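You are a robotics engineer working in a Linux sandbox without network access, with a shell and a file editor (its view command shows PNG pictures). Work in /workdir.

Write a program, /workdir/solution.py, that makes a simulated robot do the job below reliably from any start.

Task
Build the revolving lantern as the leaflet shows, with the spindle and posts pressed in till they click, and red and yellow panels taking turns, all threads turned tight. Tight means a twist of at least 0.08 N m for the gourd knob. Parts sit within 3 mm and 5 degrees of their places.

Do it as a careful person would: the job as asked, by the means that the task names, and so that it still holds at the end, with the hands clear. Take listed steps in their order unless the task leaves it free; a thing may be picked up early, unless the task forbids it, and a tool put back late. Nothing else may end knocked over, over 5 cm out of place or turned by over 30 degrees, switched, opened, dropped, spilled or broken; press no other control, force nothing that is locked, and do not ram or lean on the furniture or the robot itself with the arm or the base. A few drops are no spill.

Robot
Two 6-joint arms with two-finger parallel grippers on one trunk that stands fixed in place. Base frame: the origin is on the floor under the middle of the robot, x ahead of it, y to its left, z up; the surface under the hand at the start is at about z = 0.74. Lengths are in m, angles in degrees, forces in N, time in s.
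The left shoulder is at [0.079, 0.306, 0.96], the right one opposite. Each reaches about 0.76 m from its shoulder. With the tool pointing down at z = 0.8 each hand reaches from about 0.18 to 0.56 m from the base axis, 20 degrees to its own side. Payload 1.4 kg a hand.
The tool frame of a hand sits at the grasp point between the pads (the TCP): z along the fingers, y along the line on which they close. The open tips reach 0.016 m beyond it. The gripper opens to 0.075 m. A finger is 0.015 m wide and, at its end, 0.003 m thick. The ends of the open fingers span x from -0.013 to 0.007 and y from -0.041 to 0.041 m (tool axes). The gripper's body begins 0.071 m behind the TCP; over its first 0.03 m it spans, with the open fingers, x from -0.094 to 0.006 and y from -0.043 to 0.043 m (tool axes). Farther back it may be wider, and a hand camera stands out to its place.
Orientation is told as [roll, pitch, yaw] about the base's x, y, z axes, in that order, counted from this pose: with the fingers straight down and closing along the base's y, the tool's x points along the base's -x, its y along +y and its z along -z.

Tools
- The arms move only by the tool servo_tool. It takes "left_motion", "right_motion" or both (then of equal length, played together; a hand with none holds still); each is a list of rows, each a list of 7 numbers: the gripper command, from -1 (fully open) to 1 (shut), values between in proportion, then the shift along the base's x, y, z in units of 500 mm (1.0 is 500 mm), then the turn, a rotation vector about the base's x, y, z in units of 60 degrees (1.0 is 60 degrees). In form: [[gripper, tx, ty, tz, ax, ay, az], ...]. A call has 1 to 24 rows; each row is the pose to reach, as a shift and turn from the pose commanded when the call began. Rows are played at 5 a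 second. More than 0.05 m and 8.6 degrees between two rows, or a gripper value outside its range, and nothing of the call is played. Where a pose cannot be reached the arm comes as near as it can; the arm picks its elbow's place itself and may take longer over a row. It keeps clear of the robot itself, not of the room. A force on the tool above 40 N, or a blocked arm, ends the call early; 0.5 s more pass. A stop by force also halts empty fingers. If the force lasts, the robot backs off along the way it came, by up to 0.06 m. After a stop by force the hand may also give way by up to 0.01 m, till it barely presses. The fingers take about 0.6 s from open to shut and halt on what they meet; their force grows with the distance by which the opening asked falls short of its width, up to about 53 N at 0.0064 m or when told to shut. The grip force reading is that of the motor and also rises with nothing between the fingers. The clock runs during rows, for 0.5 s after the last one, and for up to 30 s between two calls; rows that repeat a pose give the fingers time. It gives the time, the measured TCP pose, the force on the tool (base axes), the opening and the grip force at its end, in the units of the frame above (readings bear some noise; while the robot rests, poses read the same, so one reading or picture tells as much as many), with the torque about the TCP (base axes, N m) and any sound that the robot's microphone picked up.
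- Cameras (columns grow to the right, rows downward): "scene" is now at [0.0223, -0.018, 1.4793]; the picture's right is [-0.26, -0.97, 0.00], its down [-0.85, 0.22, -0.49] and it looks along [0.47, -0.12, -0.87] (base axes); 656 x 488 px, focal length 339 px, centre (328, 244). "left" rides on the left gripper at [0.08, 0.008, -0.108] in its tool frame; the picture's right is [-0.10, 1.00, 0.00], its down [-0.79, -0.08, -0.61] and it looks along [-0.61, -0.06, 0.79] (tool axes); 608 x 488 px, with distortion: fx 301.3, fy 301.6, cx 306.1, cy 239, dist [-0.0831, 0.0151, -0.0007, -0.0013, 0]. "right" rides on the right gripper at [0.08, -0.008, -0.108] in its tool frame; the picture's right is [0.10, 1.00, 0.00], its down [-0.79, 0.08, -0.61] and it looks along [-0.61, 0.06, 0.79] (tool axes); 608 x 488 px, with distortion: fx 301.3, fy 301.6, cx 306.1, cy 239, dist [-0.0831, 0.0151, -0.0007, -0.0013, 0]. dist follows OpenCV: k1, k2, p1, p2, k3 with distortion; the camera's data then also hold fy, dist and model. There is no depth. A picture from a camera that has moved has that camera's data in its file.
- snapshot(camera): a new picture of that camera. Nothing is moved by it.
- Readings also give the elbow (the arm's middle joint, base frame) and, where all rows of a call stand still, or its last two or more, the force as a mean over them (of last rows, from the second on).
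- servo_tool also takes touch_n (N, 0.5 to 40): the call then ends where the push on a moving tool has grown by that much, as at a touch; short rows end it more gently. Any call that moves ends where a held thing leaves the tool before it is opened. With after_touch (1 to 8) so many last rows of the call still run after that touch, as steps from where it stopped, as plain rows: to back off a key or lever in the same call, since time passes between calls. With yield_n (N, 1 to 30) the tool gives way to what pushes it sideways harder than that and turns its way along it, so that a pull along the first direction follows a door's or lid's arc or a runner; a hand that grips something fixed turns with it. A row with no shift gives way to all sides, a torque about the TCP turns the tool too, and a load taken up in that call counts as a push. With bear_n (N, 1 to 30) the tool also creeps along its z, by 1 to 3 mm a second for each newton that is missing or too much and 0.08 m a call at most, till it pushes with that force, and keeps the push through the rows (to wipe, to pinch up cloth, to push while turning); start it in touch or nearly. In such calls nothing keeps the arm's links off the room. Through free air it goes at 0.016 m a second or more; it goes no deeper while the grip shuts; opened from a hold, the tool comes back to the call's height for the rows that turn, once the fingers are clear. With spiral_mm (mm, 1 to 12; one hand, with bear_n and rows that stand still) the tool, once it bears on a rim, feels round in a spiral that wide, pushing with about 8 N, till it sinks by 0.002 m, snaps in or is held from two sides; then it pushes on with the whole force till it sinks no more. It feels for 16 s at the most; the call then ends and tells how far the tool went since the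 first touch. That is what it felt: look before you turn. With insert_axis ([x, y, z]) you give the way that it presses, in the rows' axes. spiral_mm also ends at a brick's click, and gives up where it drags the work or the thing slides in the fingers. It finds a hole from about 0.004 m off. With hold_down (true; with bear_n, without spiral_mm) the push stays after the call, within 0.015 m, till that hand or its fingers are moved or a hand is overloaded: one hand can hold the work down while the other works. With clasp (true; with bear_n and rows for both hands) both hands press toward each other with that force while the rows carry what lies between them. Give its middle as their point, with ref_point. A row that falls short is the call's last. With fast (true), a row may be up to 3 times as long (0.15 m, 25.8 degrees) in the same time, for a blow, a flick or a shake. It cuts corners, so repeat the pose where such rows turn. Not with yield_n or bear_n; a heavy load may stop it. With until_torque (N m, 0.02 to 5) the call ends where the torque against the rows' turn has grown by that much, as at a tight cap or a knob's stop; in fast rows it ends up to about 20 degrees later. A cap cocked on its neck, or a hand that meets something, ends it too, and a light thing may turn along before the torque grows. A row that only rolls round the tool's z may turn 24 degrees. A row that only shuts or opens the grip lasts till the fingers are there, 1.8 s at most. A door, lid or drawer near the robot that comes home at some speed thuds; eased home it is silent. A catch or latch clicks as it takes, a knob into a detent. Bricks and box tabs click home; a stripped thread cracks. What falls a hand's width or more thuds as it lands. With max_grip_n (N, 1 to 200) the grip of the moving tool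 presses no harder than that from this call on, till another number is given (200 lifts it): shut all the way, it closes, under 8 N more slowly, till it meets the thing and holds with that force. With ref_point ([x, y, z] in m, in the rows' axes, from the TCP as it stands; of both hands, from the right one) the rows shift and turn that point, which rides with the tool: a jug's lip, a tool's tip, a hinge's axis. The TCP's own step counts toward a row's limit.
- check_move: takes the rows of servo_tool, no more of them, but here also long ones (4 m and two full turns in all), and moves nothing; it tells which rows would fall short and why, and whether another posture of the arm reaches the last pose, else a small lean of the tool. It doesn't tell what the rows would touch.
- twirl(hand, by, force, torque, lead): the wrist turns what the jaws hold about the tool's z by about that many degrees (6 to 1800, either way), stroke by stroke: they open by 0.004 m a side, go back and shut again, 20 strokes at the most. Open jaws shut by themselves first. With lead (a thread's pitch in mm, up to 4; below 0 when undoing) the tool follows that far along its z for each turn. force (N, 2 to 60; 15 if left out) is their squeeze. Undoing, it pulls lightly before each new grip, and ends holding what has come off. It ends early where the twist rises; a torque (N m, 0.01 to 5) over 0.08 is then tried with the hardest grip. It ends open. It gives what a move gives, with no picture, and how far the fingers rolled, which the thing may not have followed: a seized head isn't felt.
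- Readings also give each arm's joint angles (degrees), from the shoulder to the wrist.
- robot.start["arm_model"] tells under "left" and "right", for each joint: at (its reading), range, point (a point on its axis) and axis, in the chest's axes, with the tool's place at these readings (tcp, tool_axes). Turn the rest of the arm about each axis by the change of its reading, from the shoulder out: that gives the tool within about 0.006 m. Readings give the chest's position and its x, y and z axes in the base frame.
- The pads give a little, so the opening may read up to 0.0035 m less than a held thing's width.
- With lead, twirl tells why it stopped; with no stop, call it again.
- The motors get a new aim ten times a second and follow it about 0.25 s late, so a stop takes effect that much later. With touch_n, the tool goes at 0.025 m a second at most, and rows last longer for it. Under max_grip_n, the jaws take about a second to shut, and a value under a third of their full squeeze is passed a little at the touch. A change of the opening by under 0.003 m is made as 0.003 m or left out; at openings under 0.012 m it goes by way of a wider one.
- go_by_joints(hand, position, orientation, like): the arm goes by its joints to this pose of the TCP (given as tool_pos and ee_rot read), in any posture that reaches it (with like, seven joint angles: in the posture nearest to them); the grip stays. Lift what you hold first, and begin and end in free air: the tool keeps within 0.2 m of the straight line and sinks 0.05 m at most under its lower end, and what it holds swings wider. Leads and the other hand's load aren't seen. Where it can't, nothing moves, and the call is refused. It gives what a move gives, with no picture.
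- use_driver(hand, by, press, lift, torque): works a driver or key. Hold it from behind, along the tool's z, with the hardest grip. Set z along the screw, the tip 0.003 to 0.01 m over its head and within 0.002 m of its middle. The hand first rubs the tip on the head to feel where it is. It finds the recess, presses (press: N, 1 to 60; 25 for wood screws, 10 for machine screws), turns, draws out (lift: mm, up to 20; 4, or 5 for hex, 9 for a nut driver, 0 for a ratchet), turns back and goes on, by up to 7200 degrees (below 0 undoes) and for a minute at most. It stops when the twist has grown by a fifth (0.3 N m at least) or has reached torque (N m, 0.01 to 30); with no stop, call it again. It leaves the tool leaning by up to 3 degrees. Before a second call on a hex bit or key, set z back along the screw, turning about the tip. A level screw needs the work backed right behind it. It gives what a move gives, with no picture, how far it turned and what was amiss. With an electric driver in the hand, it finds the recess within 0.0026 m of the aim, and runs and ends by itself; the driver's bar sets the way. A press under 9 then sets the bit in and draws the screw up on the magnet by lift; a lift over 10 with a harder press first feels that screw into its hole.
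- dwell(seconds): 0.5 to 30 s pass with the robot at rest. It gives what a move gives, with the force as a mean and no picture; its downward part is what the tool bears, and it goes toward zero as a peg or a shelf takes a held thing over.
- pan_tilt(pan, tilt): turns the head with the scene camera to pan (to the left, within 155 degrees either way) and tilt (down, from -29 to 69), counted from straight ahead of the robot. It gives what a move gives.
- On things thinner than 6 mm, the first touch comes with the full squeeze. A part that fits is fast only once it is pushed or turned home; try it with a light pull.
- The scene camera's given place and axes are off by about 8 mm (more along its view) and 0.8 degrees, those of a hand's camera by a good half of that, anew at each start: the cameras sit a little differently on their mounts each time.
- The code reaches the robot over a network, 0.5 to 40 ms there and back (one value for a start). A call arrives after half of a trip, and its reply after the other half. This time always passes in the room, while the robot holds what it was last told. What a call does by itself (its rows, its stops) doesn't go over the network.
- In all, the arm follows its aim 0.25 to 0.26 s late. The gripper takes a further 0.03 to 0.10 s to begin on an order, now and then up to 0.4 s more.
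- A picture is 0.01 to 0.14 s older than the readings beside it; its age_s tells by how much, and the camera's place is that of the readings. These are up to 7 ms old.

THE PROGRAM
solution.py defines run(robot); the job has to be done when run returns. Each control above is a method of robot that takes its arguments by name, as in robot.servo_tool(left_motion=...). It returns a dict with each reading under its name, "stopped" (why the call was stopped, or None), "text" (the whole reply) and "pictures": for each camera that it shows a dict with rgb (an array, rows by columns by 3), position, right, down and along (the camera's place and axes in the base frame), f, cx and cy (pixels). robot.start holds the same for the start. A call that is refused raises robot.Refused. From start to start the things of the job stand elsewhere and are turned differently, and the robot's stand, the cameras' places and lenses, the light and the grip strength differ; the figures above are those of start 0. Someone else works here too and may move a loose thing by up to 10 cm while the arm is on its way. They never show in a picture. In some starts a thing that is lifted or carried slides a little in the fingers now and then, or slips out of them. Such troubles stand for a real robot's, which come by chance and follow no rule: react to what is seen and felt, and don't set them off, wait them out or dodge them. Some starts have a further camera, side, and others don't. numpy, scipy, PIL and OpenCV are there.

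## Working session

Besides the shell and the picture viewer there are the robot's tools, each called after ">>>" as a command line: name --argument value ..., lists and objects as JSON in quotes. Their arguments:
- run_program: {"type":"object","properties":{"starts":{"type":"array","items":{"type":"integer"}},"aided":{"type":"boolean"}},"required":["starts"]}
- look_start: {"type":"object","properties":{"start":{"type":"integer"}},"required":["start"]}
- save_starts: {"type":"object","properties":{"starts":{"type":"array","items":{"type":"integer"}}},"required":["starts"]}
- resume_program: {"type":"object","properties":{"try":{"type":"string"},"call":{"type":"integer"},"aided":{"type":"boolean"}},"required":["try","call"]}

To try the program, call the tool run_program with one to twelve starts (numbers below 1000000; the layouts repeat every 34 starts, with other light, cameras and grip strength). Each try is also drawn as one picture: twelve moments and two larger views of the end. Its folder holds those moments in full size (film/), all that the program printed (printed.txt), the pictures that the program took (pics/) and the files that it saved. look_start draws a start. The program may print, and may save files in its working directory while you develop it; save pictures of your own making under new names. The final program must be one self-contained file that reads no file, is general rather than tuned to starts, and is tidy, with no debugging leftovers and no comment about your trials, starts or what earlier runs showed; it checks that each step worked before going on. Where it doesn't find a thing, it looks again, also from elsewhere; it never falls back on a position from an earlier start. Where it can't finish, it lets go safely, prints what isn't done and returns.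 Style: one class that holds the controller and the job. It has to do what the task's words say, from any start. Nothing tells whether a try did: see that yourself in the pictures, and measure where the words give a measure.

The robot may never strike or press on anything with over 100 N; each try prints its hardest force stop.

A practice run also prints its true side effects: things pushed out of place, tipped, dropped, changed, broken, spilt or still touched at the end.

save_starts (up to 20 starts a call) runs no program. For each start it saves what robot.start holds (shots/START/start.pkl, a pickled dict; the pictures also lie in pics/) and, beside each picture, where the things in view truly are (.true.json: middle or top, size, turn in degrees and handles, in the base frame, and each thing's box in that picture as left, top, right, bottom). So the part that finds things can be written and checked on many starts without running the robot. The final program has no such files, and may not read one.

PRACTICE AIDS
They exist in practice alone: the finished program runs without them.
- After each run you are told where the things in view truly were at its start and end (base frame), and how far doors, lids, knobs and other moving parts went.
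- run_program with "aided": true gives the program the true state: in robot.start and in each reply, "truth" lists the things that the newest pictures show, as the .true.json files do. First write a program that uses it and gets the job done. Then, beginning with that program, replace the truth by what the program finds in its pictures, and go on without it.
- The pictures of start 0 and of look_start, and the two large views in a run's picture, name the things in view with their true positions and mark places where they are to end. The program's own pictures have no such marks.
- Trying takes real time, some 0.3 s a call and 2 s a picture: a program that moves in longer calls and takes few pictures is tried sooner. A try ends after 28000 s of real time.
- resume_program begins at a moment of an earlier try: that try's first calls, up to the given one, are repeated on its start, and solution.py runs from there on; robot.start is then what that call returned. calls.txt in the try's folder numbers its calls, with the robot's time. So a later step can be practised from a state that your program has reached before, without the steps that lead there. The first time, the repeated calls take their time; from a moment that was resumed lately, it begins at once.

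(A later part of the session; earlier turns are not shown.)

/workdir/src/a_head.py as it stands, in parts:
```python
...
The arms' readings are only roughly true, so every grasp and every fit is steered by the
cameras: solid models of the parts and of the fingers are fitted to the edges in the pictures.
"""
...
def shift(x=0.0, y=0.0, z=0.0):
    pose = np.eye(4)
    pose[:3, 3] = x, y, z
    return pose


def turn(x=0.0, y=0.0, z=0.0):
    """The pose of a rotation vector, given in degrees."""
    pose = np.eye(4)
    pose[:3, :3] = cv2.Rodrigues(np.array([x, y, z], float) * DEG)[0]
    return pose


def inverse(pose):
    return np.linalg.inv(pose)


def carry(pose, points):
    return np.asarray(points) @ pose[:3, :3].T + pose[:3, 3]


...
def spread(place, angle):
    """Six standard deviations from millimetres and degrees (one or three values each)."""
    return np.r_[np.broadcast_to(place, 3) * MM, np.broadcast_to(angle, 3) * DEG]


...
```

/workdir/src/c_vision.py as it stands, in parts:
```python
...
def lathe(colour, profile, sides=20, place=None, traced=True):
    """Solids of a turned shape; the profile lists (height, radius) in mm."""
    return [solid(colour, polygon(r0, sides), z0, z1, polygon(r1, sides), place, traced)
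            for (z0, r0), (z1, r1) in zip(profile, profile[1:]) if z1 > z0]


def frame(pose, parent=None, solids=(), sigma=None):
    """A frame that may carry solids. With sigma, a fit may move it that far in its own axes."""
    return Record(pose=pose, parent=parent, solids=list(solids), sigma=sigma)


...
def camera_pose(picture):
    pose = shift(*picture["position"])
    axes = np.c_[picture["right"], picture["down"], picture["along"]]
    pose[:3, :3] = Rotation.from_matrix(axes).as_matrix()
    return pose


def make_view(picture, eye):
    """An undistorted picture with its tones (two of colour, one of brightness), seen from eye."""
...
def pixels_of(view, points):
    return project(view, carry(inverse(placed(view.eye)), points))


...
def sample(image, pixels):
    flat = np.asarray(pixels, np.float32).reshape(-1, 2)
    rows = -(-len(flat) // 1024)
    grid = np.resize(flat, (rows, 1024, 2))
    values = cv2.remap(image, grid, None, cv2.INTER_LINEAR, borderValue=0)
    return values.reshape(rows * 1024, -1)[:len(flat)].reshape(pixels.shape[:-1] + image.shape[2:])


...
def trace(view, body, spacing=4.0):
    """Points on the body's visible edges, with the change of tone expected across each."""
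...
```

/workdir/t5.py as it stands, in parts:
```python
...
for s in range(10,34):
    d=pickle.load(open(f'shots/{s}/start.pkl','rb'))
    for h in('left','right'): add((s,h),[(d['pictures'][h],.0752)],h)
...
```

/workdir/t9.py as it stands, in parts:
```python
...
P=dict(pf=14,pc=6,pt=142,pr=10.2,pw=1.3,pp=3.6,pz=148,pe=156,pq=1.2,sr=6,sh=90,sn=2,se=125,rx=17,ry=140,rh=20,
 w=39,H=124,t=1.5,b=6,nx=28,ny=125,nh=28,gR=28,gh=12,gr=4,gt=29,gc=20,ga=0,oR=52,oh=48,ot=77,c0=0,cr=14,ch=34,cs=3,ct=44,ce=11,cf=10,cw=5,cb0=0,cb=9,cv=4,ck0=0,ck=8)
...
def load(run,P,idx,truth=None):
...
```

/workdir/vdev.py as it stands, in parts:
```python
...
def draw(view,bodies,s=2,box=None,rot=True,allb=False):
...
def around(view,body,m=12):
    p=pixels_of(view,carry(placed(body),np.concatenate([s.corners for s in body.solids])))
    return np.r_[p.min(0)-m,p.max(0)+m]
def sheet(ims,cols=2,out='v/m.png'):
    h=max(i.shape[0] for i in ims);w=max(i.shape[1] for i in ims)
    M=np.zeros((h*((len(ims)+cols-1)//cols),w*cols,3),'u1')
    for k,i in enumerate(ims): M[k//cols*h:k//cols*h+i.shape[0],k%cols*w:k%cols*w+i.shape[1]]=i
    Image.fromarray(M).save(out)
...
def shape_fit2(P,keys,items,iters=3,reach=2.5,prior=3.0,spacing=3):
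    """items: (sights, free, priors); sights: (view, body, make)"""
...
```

```bash
cd /workdir; cat > t12.py <<'E'
from vdev import *
ims=[]
for s in (14,17,21,23,24,26,30,9,10,25,32,33):
    d=pickle.load(open(f'shots/{s}/start.pkl','rb'));p=d['pictures']['scene']
    v=make_view(p,frame(camera_pose(p)))
    X,Y=np.meshgrid(np.arange(.85,.15,-.002),np.arange(.3,-.75,-.002),indexing='ij')
    im=sample(v.rgb,pixels_of(v,np.dstack([X,Y,X*0+TABLE]))).astype('u1').copy()
    cv2.putText(im,str(s),(5,20),0,.7,(255,255,0),2);ims.append(im)
sheet(ims,3)
E
python t12.py
```

```text
(no output)
```

View /workdir/v/m.png

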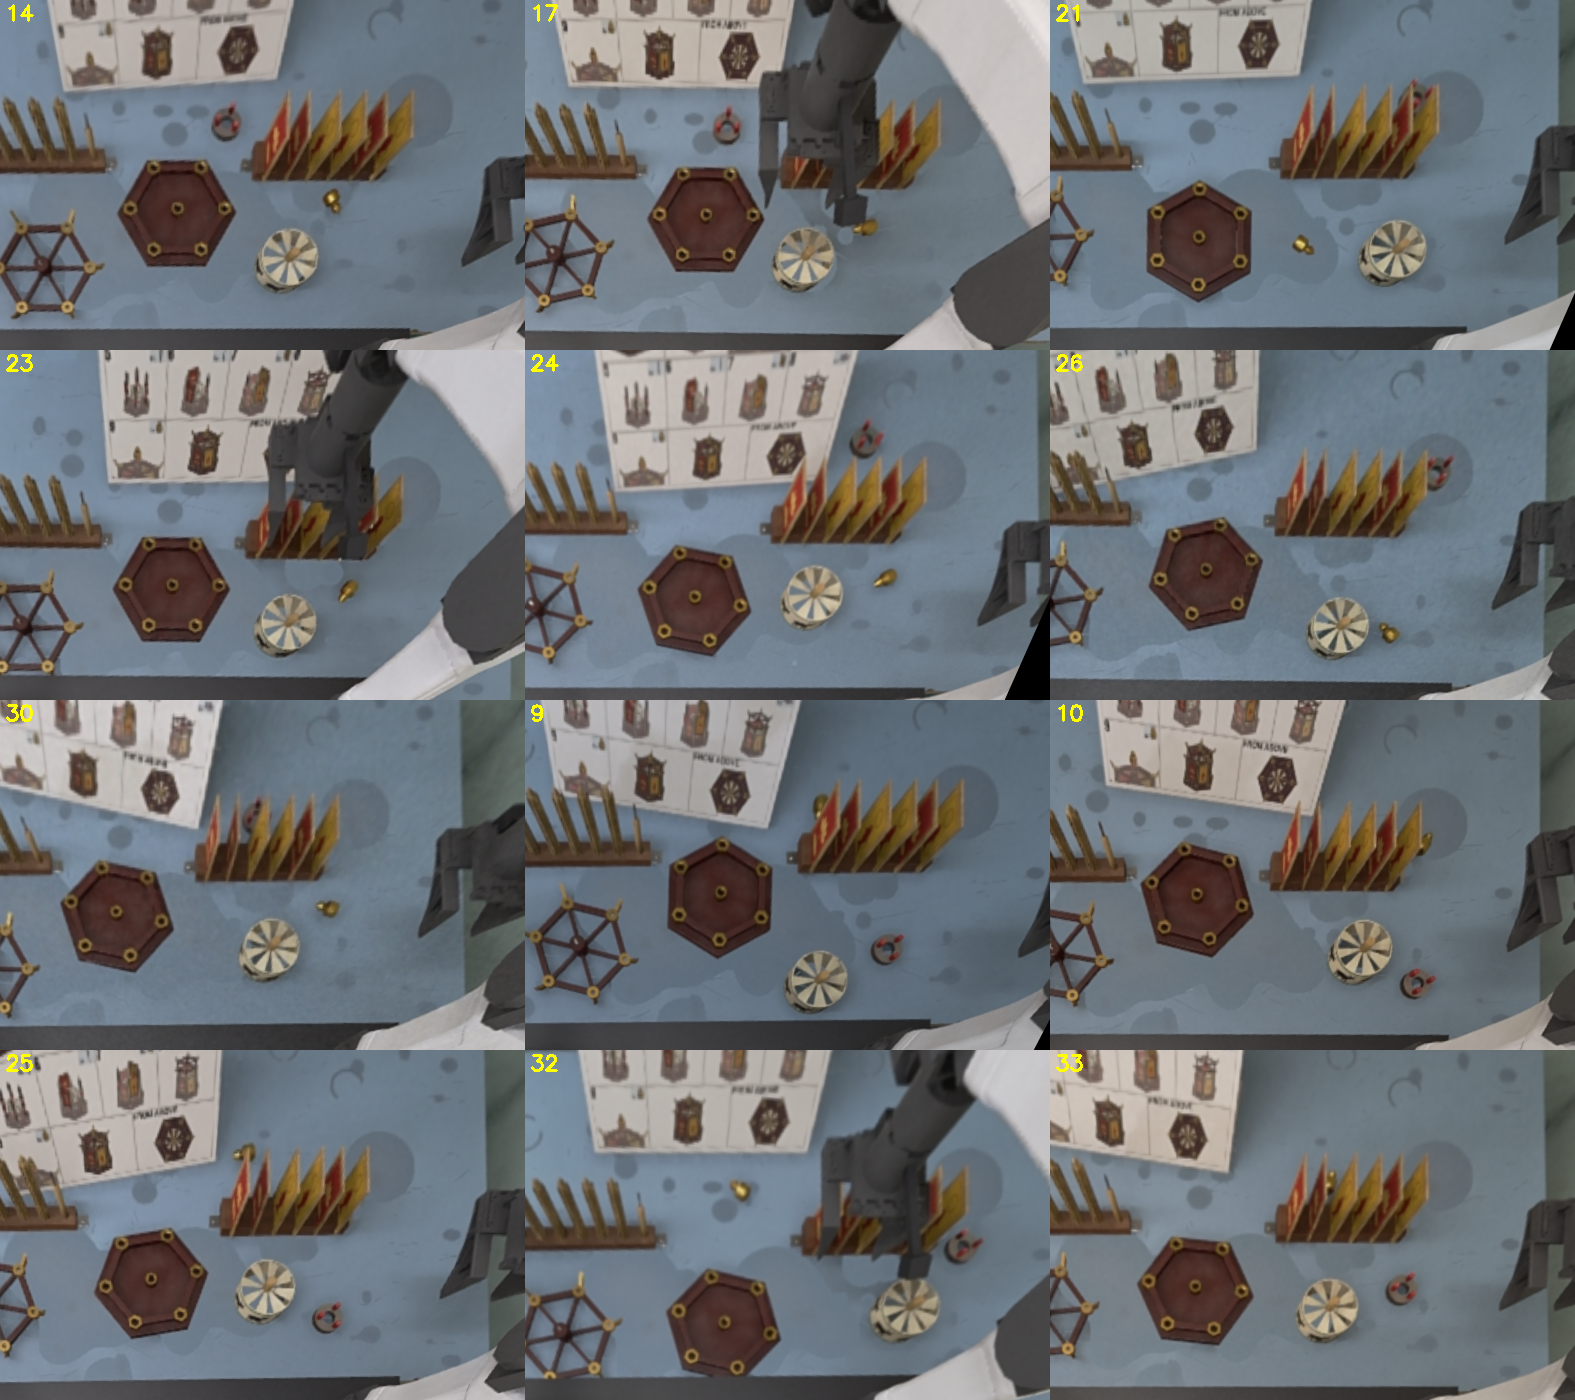

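```bash
cd /workdir; cat > t13.py <<'E'
from t9 import *
P0=pickle.load(open('parts.pkl','rb'))
def knob(P):
    return lathe('gold',[(0,P['r0']),(P['z1'],P['r1']),(P['z2'],P['r2']),(P['z3'],P['r3']),(P['z4'],P['r4']),(P['z5'],P['r5']),(P['z6'],.8)],20)
K=dict(r0=11,z1=5,r1=14,z2=19,r2=13.5,z3=26,r3=5,z4=31,r4=8.5,z5=36,r5=6.5,z6=43)
V=load('004_start5',P0,[8,9,10,11,12,13,14,15,16,17])
d=np.array([.016,-.042]);kb=frame(shift(.258,-.416,.754)@turn(z=np.degrees(np.arctan2(d[1],d[0])))@turn(y=90),solids=knob(K),sigma=spread([.3,8,8],[10,4,.01]))
ims=[];S=[];tools=[]
for i,(v,tool,O,T) in V.items():
    vis=[(b,m) for b,m in O.values() if (sample(v.valid,trace(v,b).pixels.reshape(-1,2)) if len(trace(v,b).pixels) else np.zeros(1)).sum()>25]
    if not vis: continue
    fit([(v,[b for b,_ in vis])],[tool],search=40,reaches=(8,6,4))
    v.bodies.append(kb);p=pixels_of(v,carry(kb.pose,[[0,0,.02]]))[0]
    print(i,p,tw(inverse(T)@tool.pose))
    if 20<p[0]<630 and 20<p[1]<500 and len(trace(v,kb).pixels)>20:
        k2=frame(kb.pose.copy(),solids=kb.solids,sigma=kb.sigma);v.bodies[-1]=k2
        fit([(v,[k2])],[k2],search=30,reaches=(8,6,4));print('  ',k2.seen,k2.pose[:3,3],k2.pose[:3,2])
        if k2.seen>.2:S.append(([(v,k2,knob)],[k2],[k2.pose.copy()]))
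for r in (5,3,2): K=shape_fit2(K,list(K),S,4,r,spacing=2,prior=1.5)
sheet([draw(s[0][0][0],[s[1][0]],4,around(s[0][0][0],s[1][0])) for s in S],3)
E
python t13.py
```

```text
8 [ -174.058 -1061.133] [ 1.14 -3.16 -3.43 -0.1  -2.48  0.18]
9 [  82.747 -420.171] [ 0.98 -3.25 -0.34  0.26 -2.55  0.23]
10 [ 496.522 -390.879] [-0.62 -7.71  1.1  -0.08 -0.72  0.39]
11 [ 756.022 -290.895] [ 0.04 -2.72 -2.2   0.3  -0.11  0.51]
12 [ 590.7   -163.705] [ 0.26 -4.28  3.39 -0.27 -1.43  0.26]
13 [412.703  86.641] [ 0.88 -3.71 -3.76  1.06 -1.16  0.12]
   0.375 [ 0.258 -0.419  0.754] [ 0.306 -0.952  0.02 ]
14 [ 319.601 -459.575] [-1.43 -9.39 -1.   -0.71 -1.37  0.47]
17 [ 313.909 -731.947] [  0.6   -0.2  -12.46   1.25  -1.74   0.79]
rms 0.900 n 104 r0=9.60(0.67) z1=4.62(1.06) r1=14.28(1.24) z2=18.99(1.50) r2=13.50(1.50) z3=24.89(1.19) r3=5.60(0.81) z4=30.15(0.53) r4=8.83(0.20) z5=36.72(0.53) r5=6.58(0.31) z6=41.84(0.69)
rms 0.455 n 130 r0=11.23(0.63) z1=4.98(1.11) r1=14.18(1.48) z2=20.01(0.36) r2=13.41(0.48) z3=25.13(0.48) r3=5.75(0.25) z4=31.47(0.44) r4=8.90(0.16) z5=37.70(0.50) r5=6.63(0.34) z6=43.11(0.61)
rms 0.249 n 128 r0=11.18(1.15) z1=4.98(1.50) r1=14.18(1.50) z2=20.25(0.26) r2=13.57(0.30) z3=25.15(1.14) r3=5.66(0.58) z4=31.79(0.44) r4=8.95(0.14) z5=38.27(0.51) r5=6.44(0.35) z6=43.57(0.58)
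```

View /workdir/v/m.png

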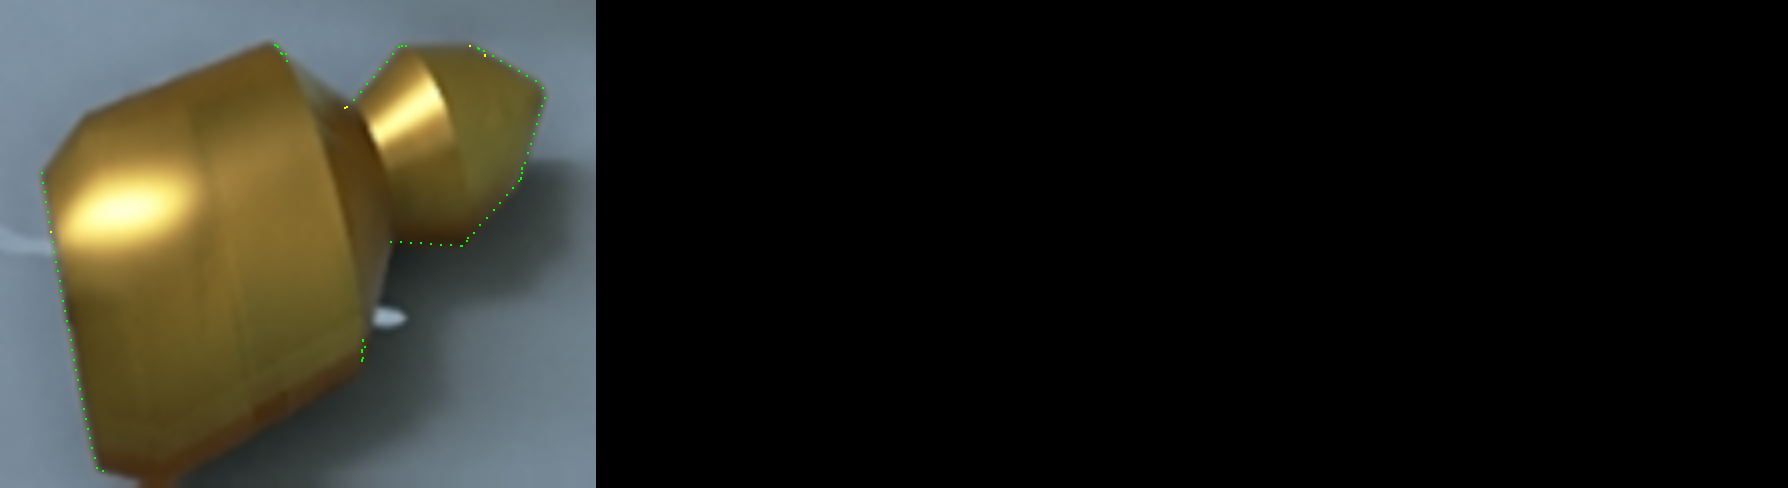

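>>> save_starts --starts '[1001,1002,1003,1004,1005,1006,1007,1008,1009,1010,1011,1012,1013,1014,1015,1016,1017,1018,1019,1020]'

```text
shots/1001: start.pkl, pics/000_scene.true.json, pics/000_right.true.json, pics/000_left.true.json, pics/000_side.true.json
shots/1002: start.pkl, pics/000_scene.true.json, pics/000_right.true.json, pics/000_left.true.json, pics/000_side.true.json
shots/1003: start.pkl, pics/000_scene.true.json, pics/000_right.true.json, pics/000_left.true.json, pics/000_side.true.json
shots/1004: start.pkl, pics/000_scene.true.json, pics/000_right.true.json, pics/000_left.true.json
shots/1005: start.pkl, pics/000_scene.true.json, pics/000_right.true.json, pics/000_left.true.json, pics/000_side.true.json
shots/1006: start.pkl, pics/000_scene.true.json, pics/000_right.true.json, pics/000_left.true.json
shots/1007: start.pkl, pics/000_scene.true.json, pics/000_right.true.json, pics/000_left.true.json, pics/000_side.true.json
shots/1008: start.pkl, pics/000_scene.true.json, pics/000_right.true.json, pics/000_left.true.json, pics/000_side.true.json
shots/1009: start.pkl, pics/000_scene.true.json, pics/000_right.true.json, pics/000_left.true.json, pics/000_side.true.json
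shots/1010: start.pkl, pics/000_scene.true.json, pics/000_right.true.json, pics/000_left.true.json, pics/000_side.true.json
shots/1011: start.pkl, pics/000_scene.true.json, pics/000_right.true.json, pics/000_left.true.json, pics/000_side.true.json
shots/1012: start.pkl, pics/000_scene.true.json, pics/000_right.true.json, pics/000_left.true.json
shots/1013: start.pkl, pics/000_scene.true.json, pics/000_right.true.json, pics/000_left.true.json, pics/000_side.true.json
shots/1014: start.pkl, pics/000_scene.true.json, pics/000_right.true.json, pics/000_left.true.json, pics/000_side.true.json
shots/1015: start.pkl, pics/000_scene.true.json, pics/000_right.true.json, pics/000_left.true.json, pics/000_side.true.json
shots/1016: start.pkl, pics/000_scene.true.json, pics/000_right.true.json, pics/000_left.true.json, pics/000_side.true.json
shots/1017: start.pkl, pics/000_scene.true.json, pics/000_right.true.json, pics/000_left.true.json
shots/1018: start.pkl, pics/000_scene.true.json, pics/000_right.true.json, pics/000_left.true.json
shots/1019: start.pkl, pics/000_scene.true.json, pics/000_right.true.json, pics/000_left.true.json, pics/000_side.true.json
shots/1020: start.pkl, pics/000_scene.true.json, pics/000_right.true.json, pics/000_left.true.json
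```

```bash
cd /workdir; cat > t12.py <<'E'
from vdev import *
import sys
ims=[]
for s in eval(sys.argv[1]):
    d=pickle.load(open(f'shots/{s}/start.pkl','rb'));p=d['pictures']['scene']
    im=cv2.resize(np.asarray(p['rgb'])[:400],None,fx=.6,fy=.6,interpolation=cv2.INTER_AREA)
    cv2.putText(im,'%d (%d)'%(s,s%34),(5,20),0,.6,(255,255,0),2);ims.append(im)
    if s>1000:
        a=json.load(open(f'shots/{s}/pics/000_scene.true.json'))['things'][0];b=json.load(open(f'shots/{s%34}/pics/000_scene.true.json'))['things'][0]
        print(s,a['centre'],a['yaw'],b['centre'],b['yaw'])
sheet(ims,4)
E
python t12.py "range(1001,1021)"; grep -l -i leaflet shots/*/pics/*.true.json | head; grep -h -o '"name": "[^"]*"' shots/*/pics/*.true.json | sort | uniq -c
```

```text
1001 [0.37, -0.11, 0.756] 2.0 [0.37, -0.11, 0.756] 2.0
1002 [0.412, -0.039, 0.756] -90.0 [0.412, -0.039, 0.756] -90.0
1003 [0.41, -0.05, 0.756] -90.0 [0.41, -0.05, 0.756] -90.0
1004 [0.366, 0.02, 0.756] 94.0 [0.366, 0.02, 0.756] 94.0
1005 [0.36, -0.15, 0.756] -90.0 [0.36, -0.15, 0.756] -90.0
1006 [0.38, -0.036, 0.756] 85.0 [0.38, -0.036, 0.756] 85.0
1007 [0.353, 0.009, 0.756] 179.0 [0.353, 0.009, 0.756] 179.0
1008 [0.41, -0.05, 0.756] -90.0 [0.41, -0.05, 0.756] -90.0
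1009 [0.36, -0.05, 0.756] -90.0 [0.36, -0.05, 0.756] -90.0
1010 [0.358, -0.045, 0.756] 79.0 [0.358, -0.045, 0.756] 79.0
1011 [0.38, -0.008, 0.756] -81.0 [0.38, -0.008, 0.756] -81.0
1012 [0.396, -0.013, 0.756] 103.0 [0.396, -0.013, 0.756] 103.0
1013 [0.36, -0.05, 0.756] -90.0 [0.36, -0.05, 0.756] -90.0
1014 [0.377, -0.033, 0.756] 89.0 [0.377, -0.033, 0.756] 89.0
1015 [0.41, -0.06, 0.756] 9.0 [0.41, -0.06, 0.756] 9.0
1016 [0.405, 0.058, 0.756] -163.0 [0.405, 0.058, 0.756] -163.0
1017 [0.434, -0.004, 0.756] 113.0 [0.434, -0.004, 0.756] 113.0
1018 [0.287, -0.092, 0.756] 15.0 [0.287, -0.092, 0.756] 15.0
1019 [0.377, 0.011, 0.756] -96.0 [0.377, 0.011, 0.756] -96.0
1020 [0.41, -0.15, 0.756] -90.0 [0.41, -0.15, 0.756] -90.0
    197 "name": "candle ring"
   1003 "name": "grooved post"
    200 "name": "lantern base"
    200 "name": "lantern crown"
    200 "name": "lantern spindle"
    200 "name": "paper rotor"
    600 "name": "red lantern panel"
    600 "name": "yellow lantern panel"
```

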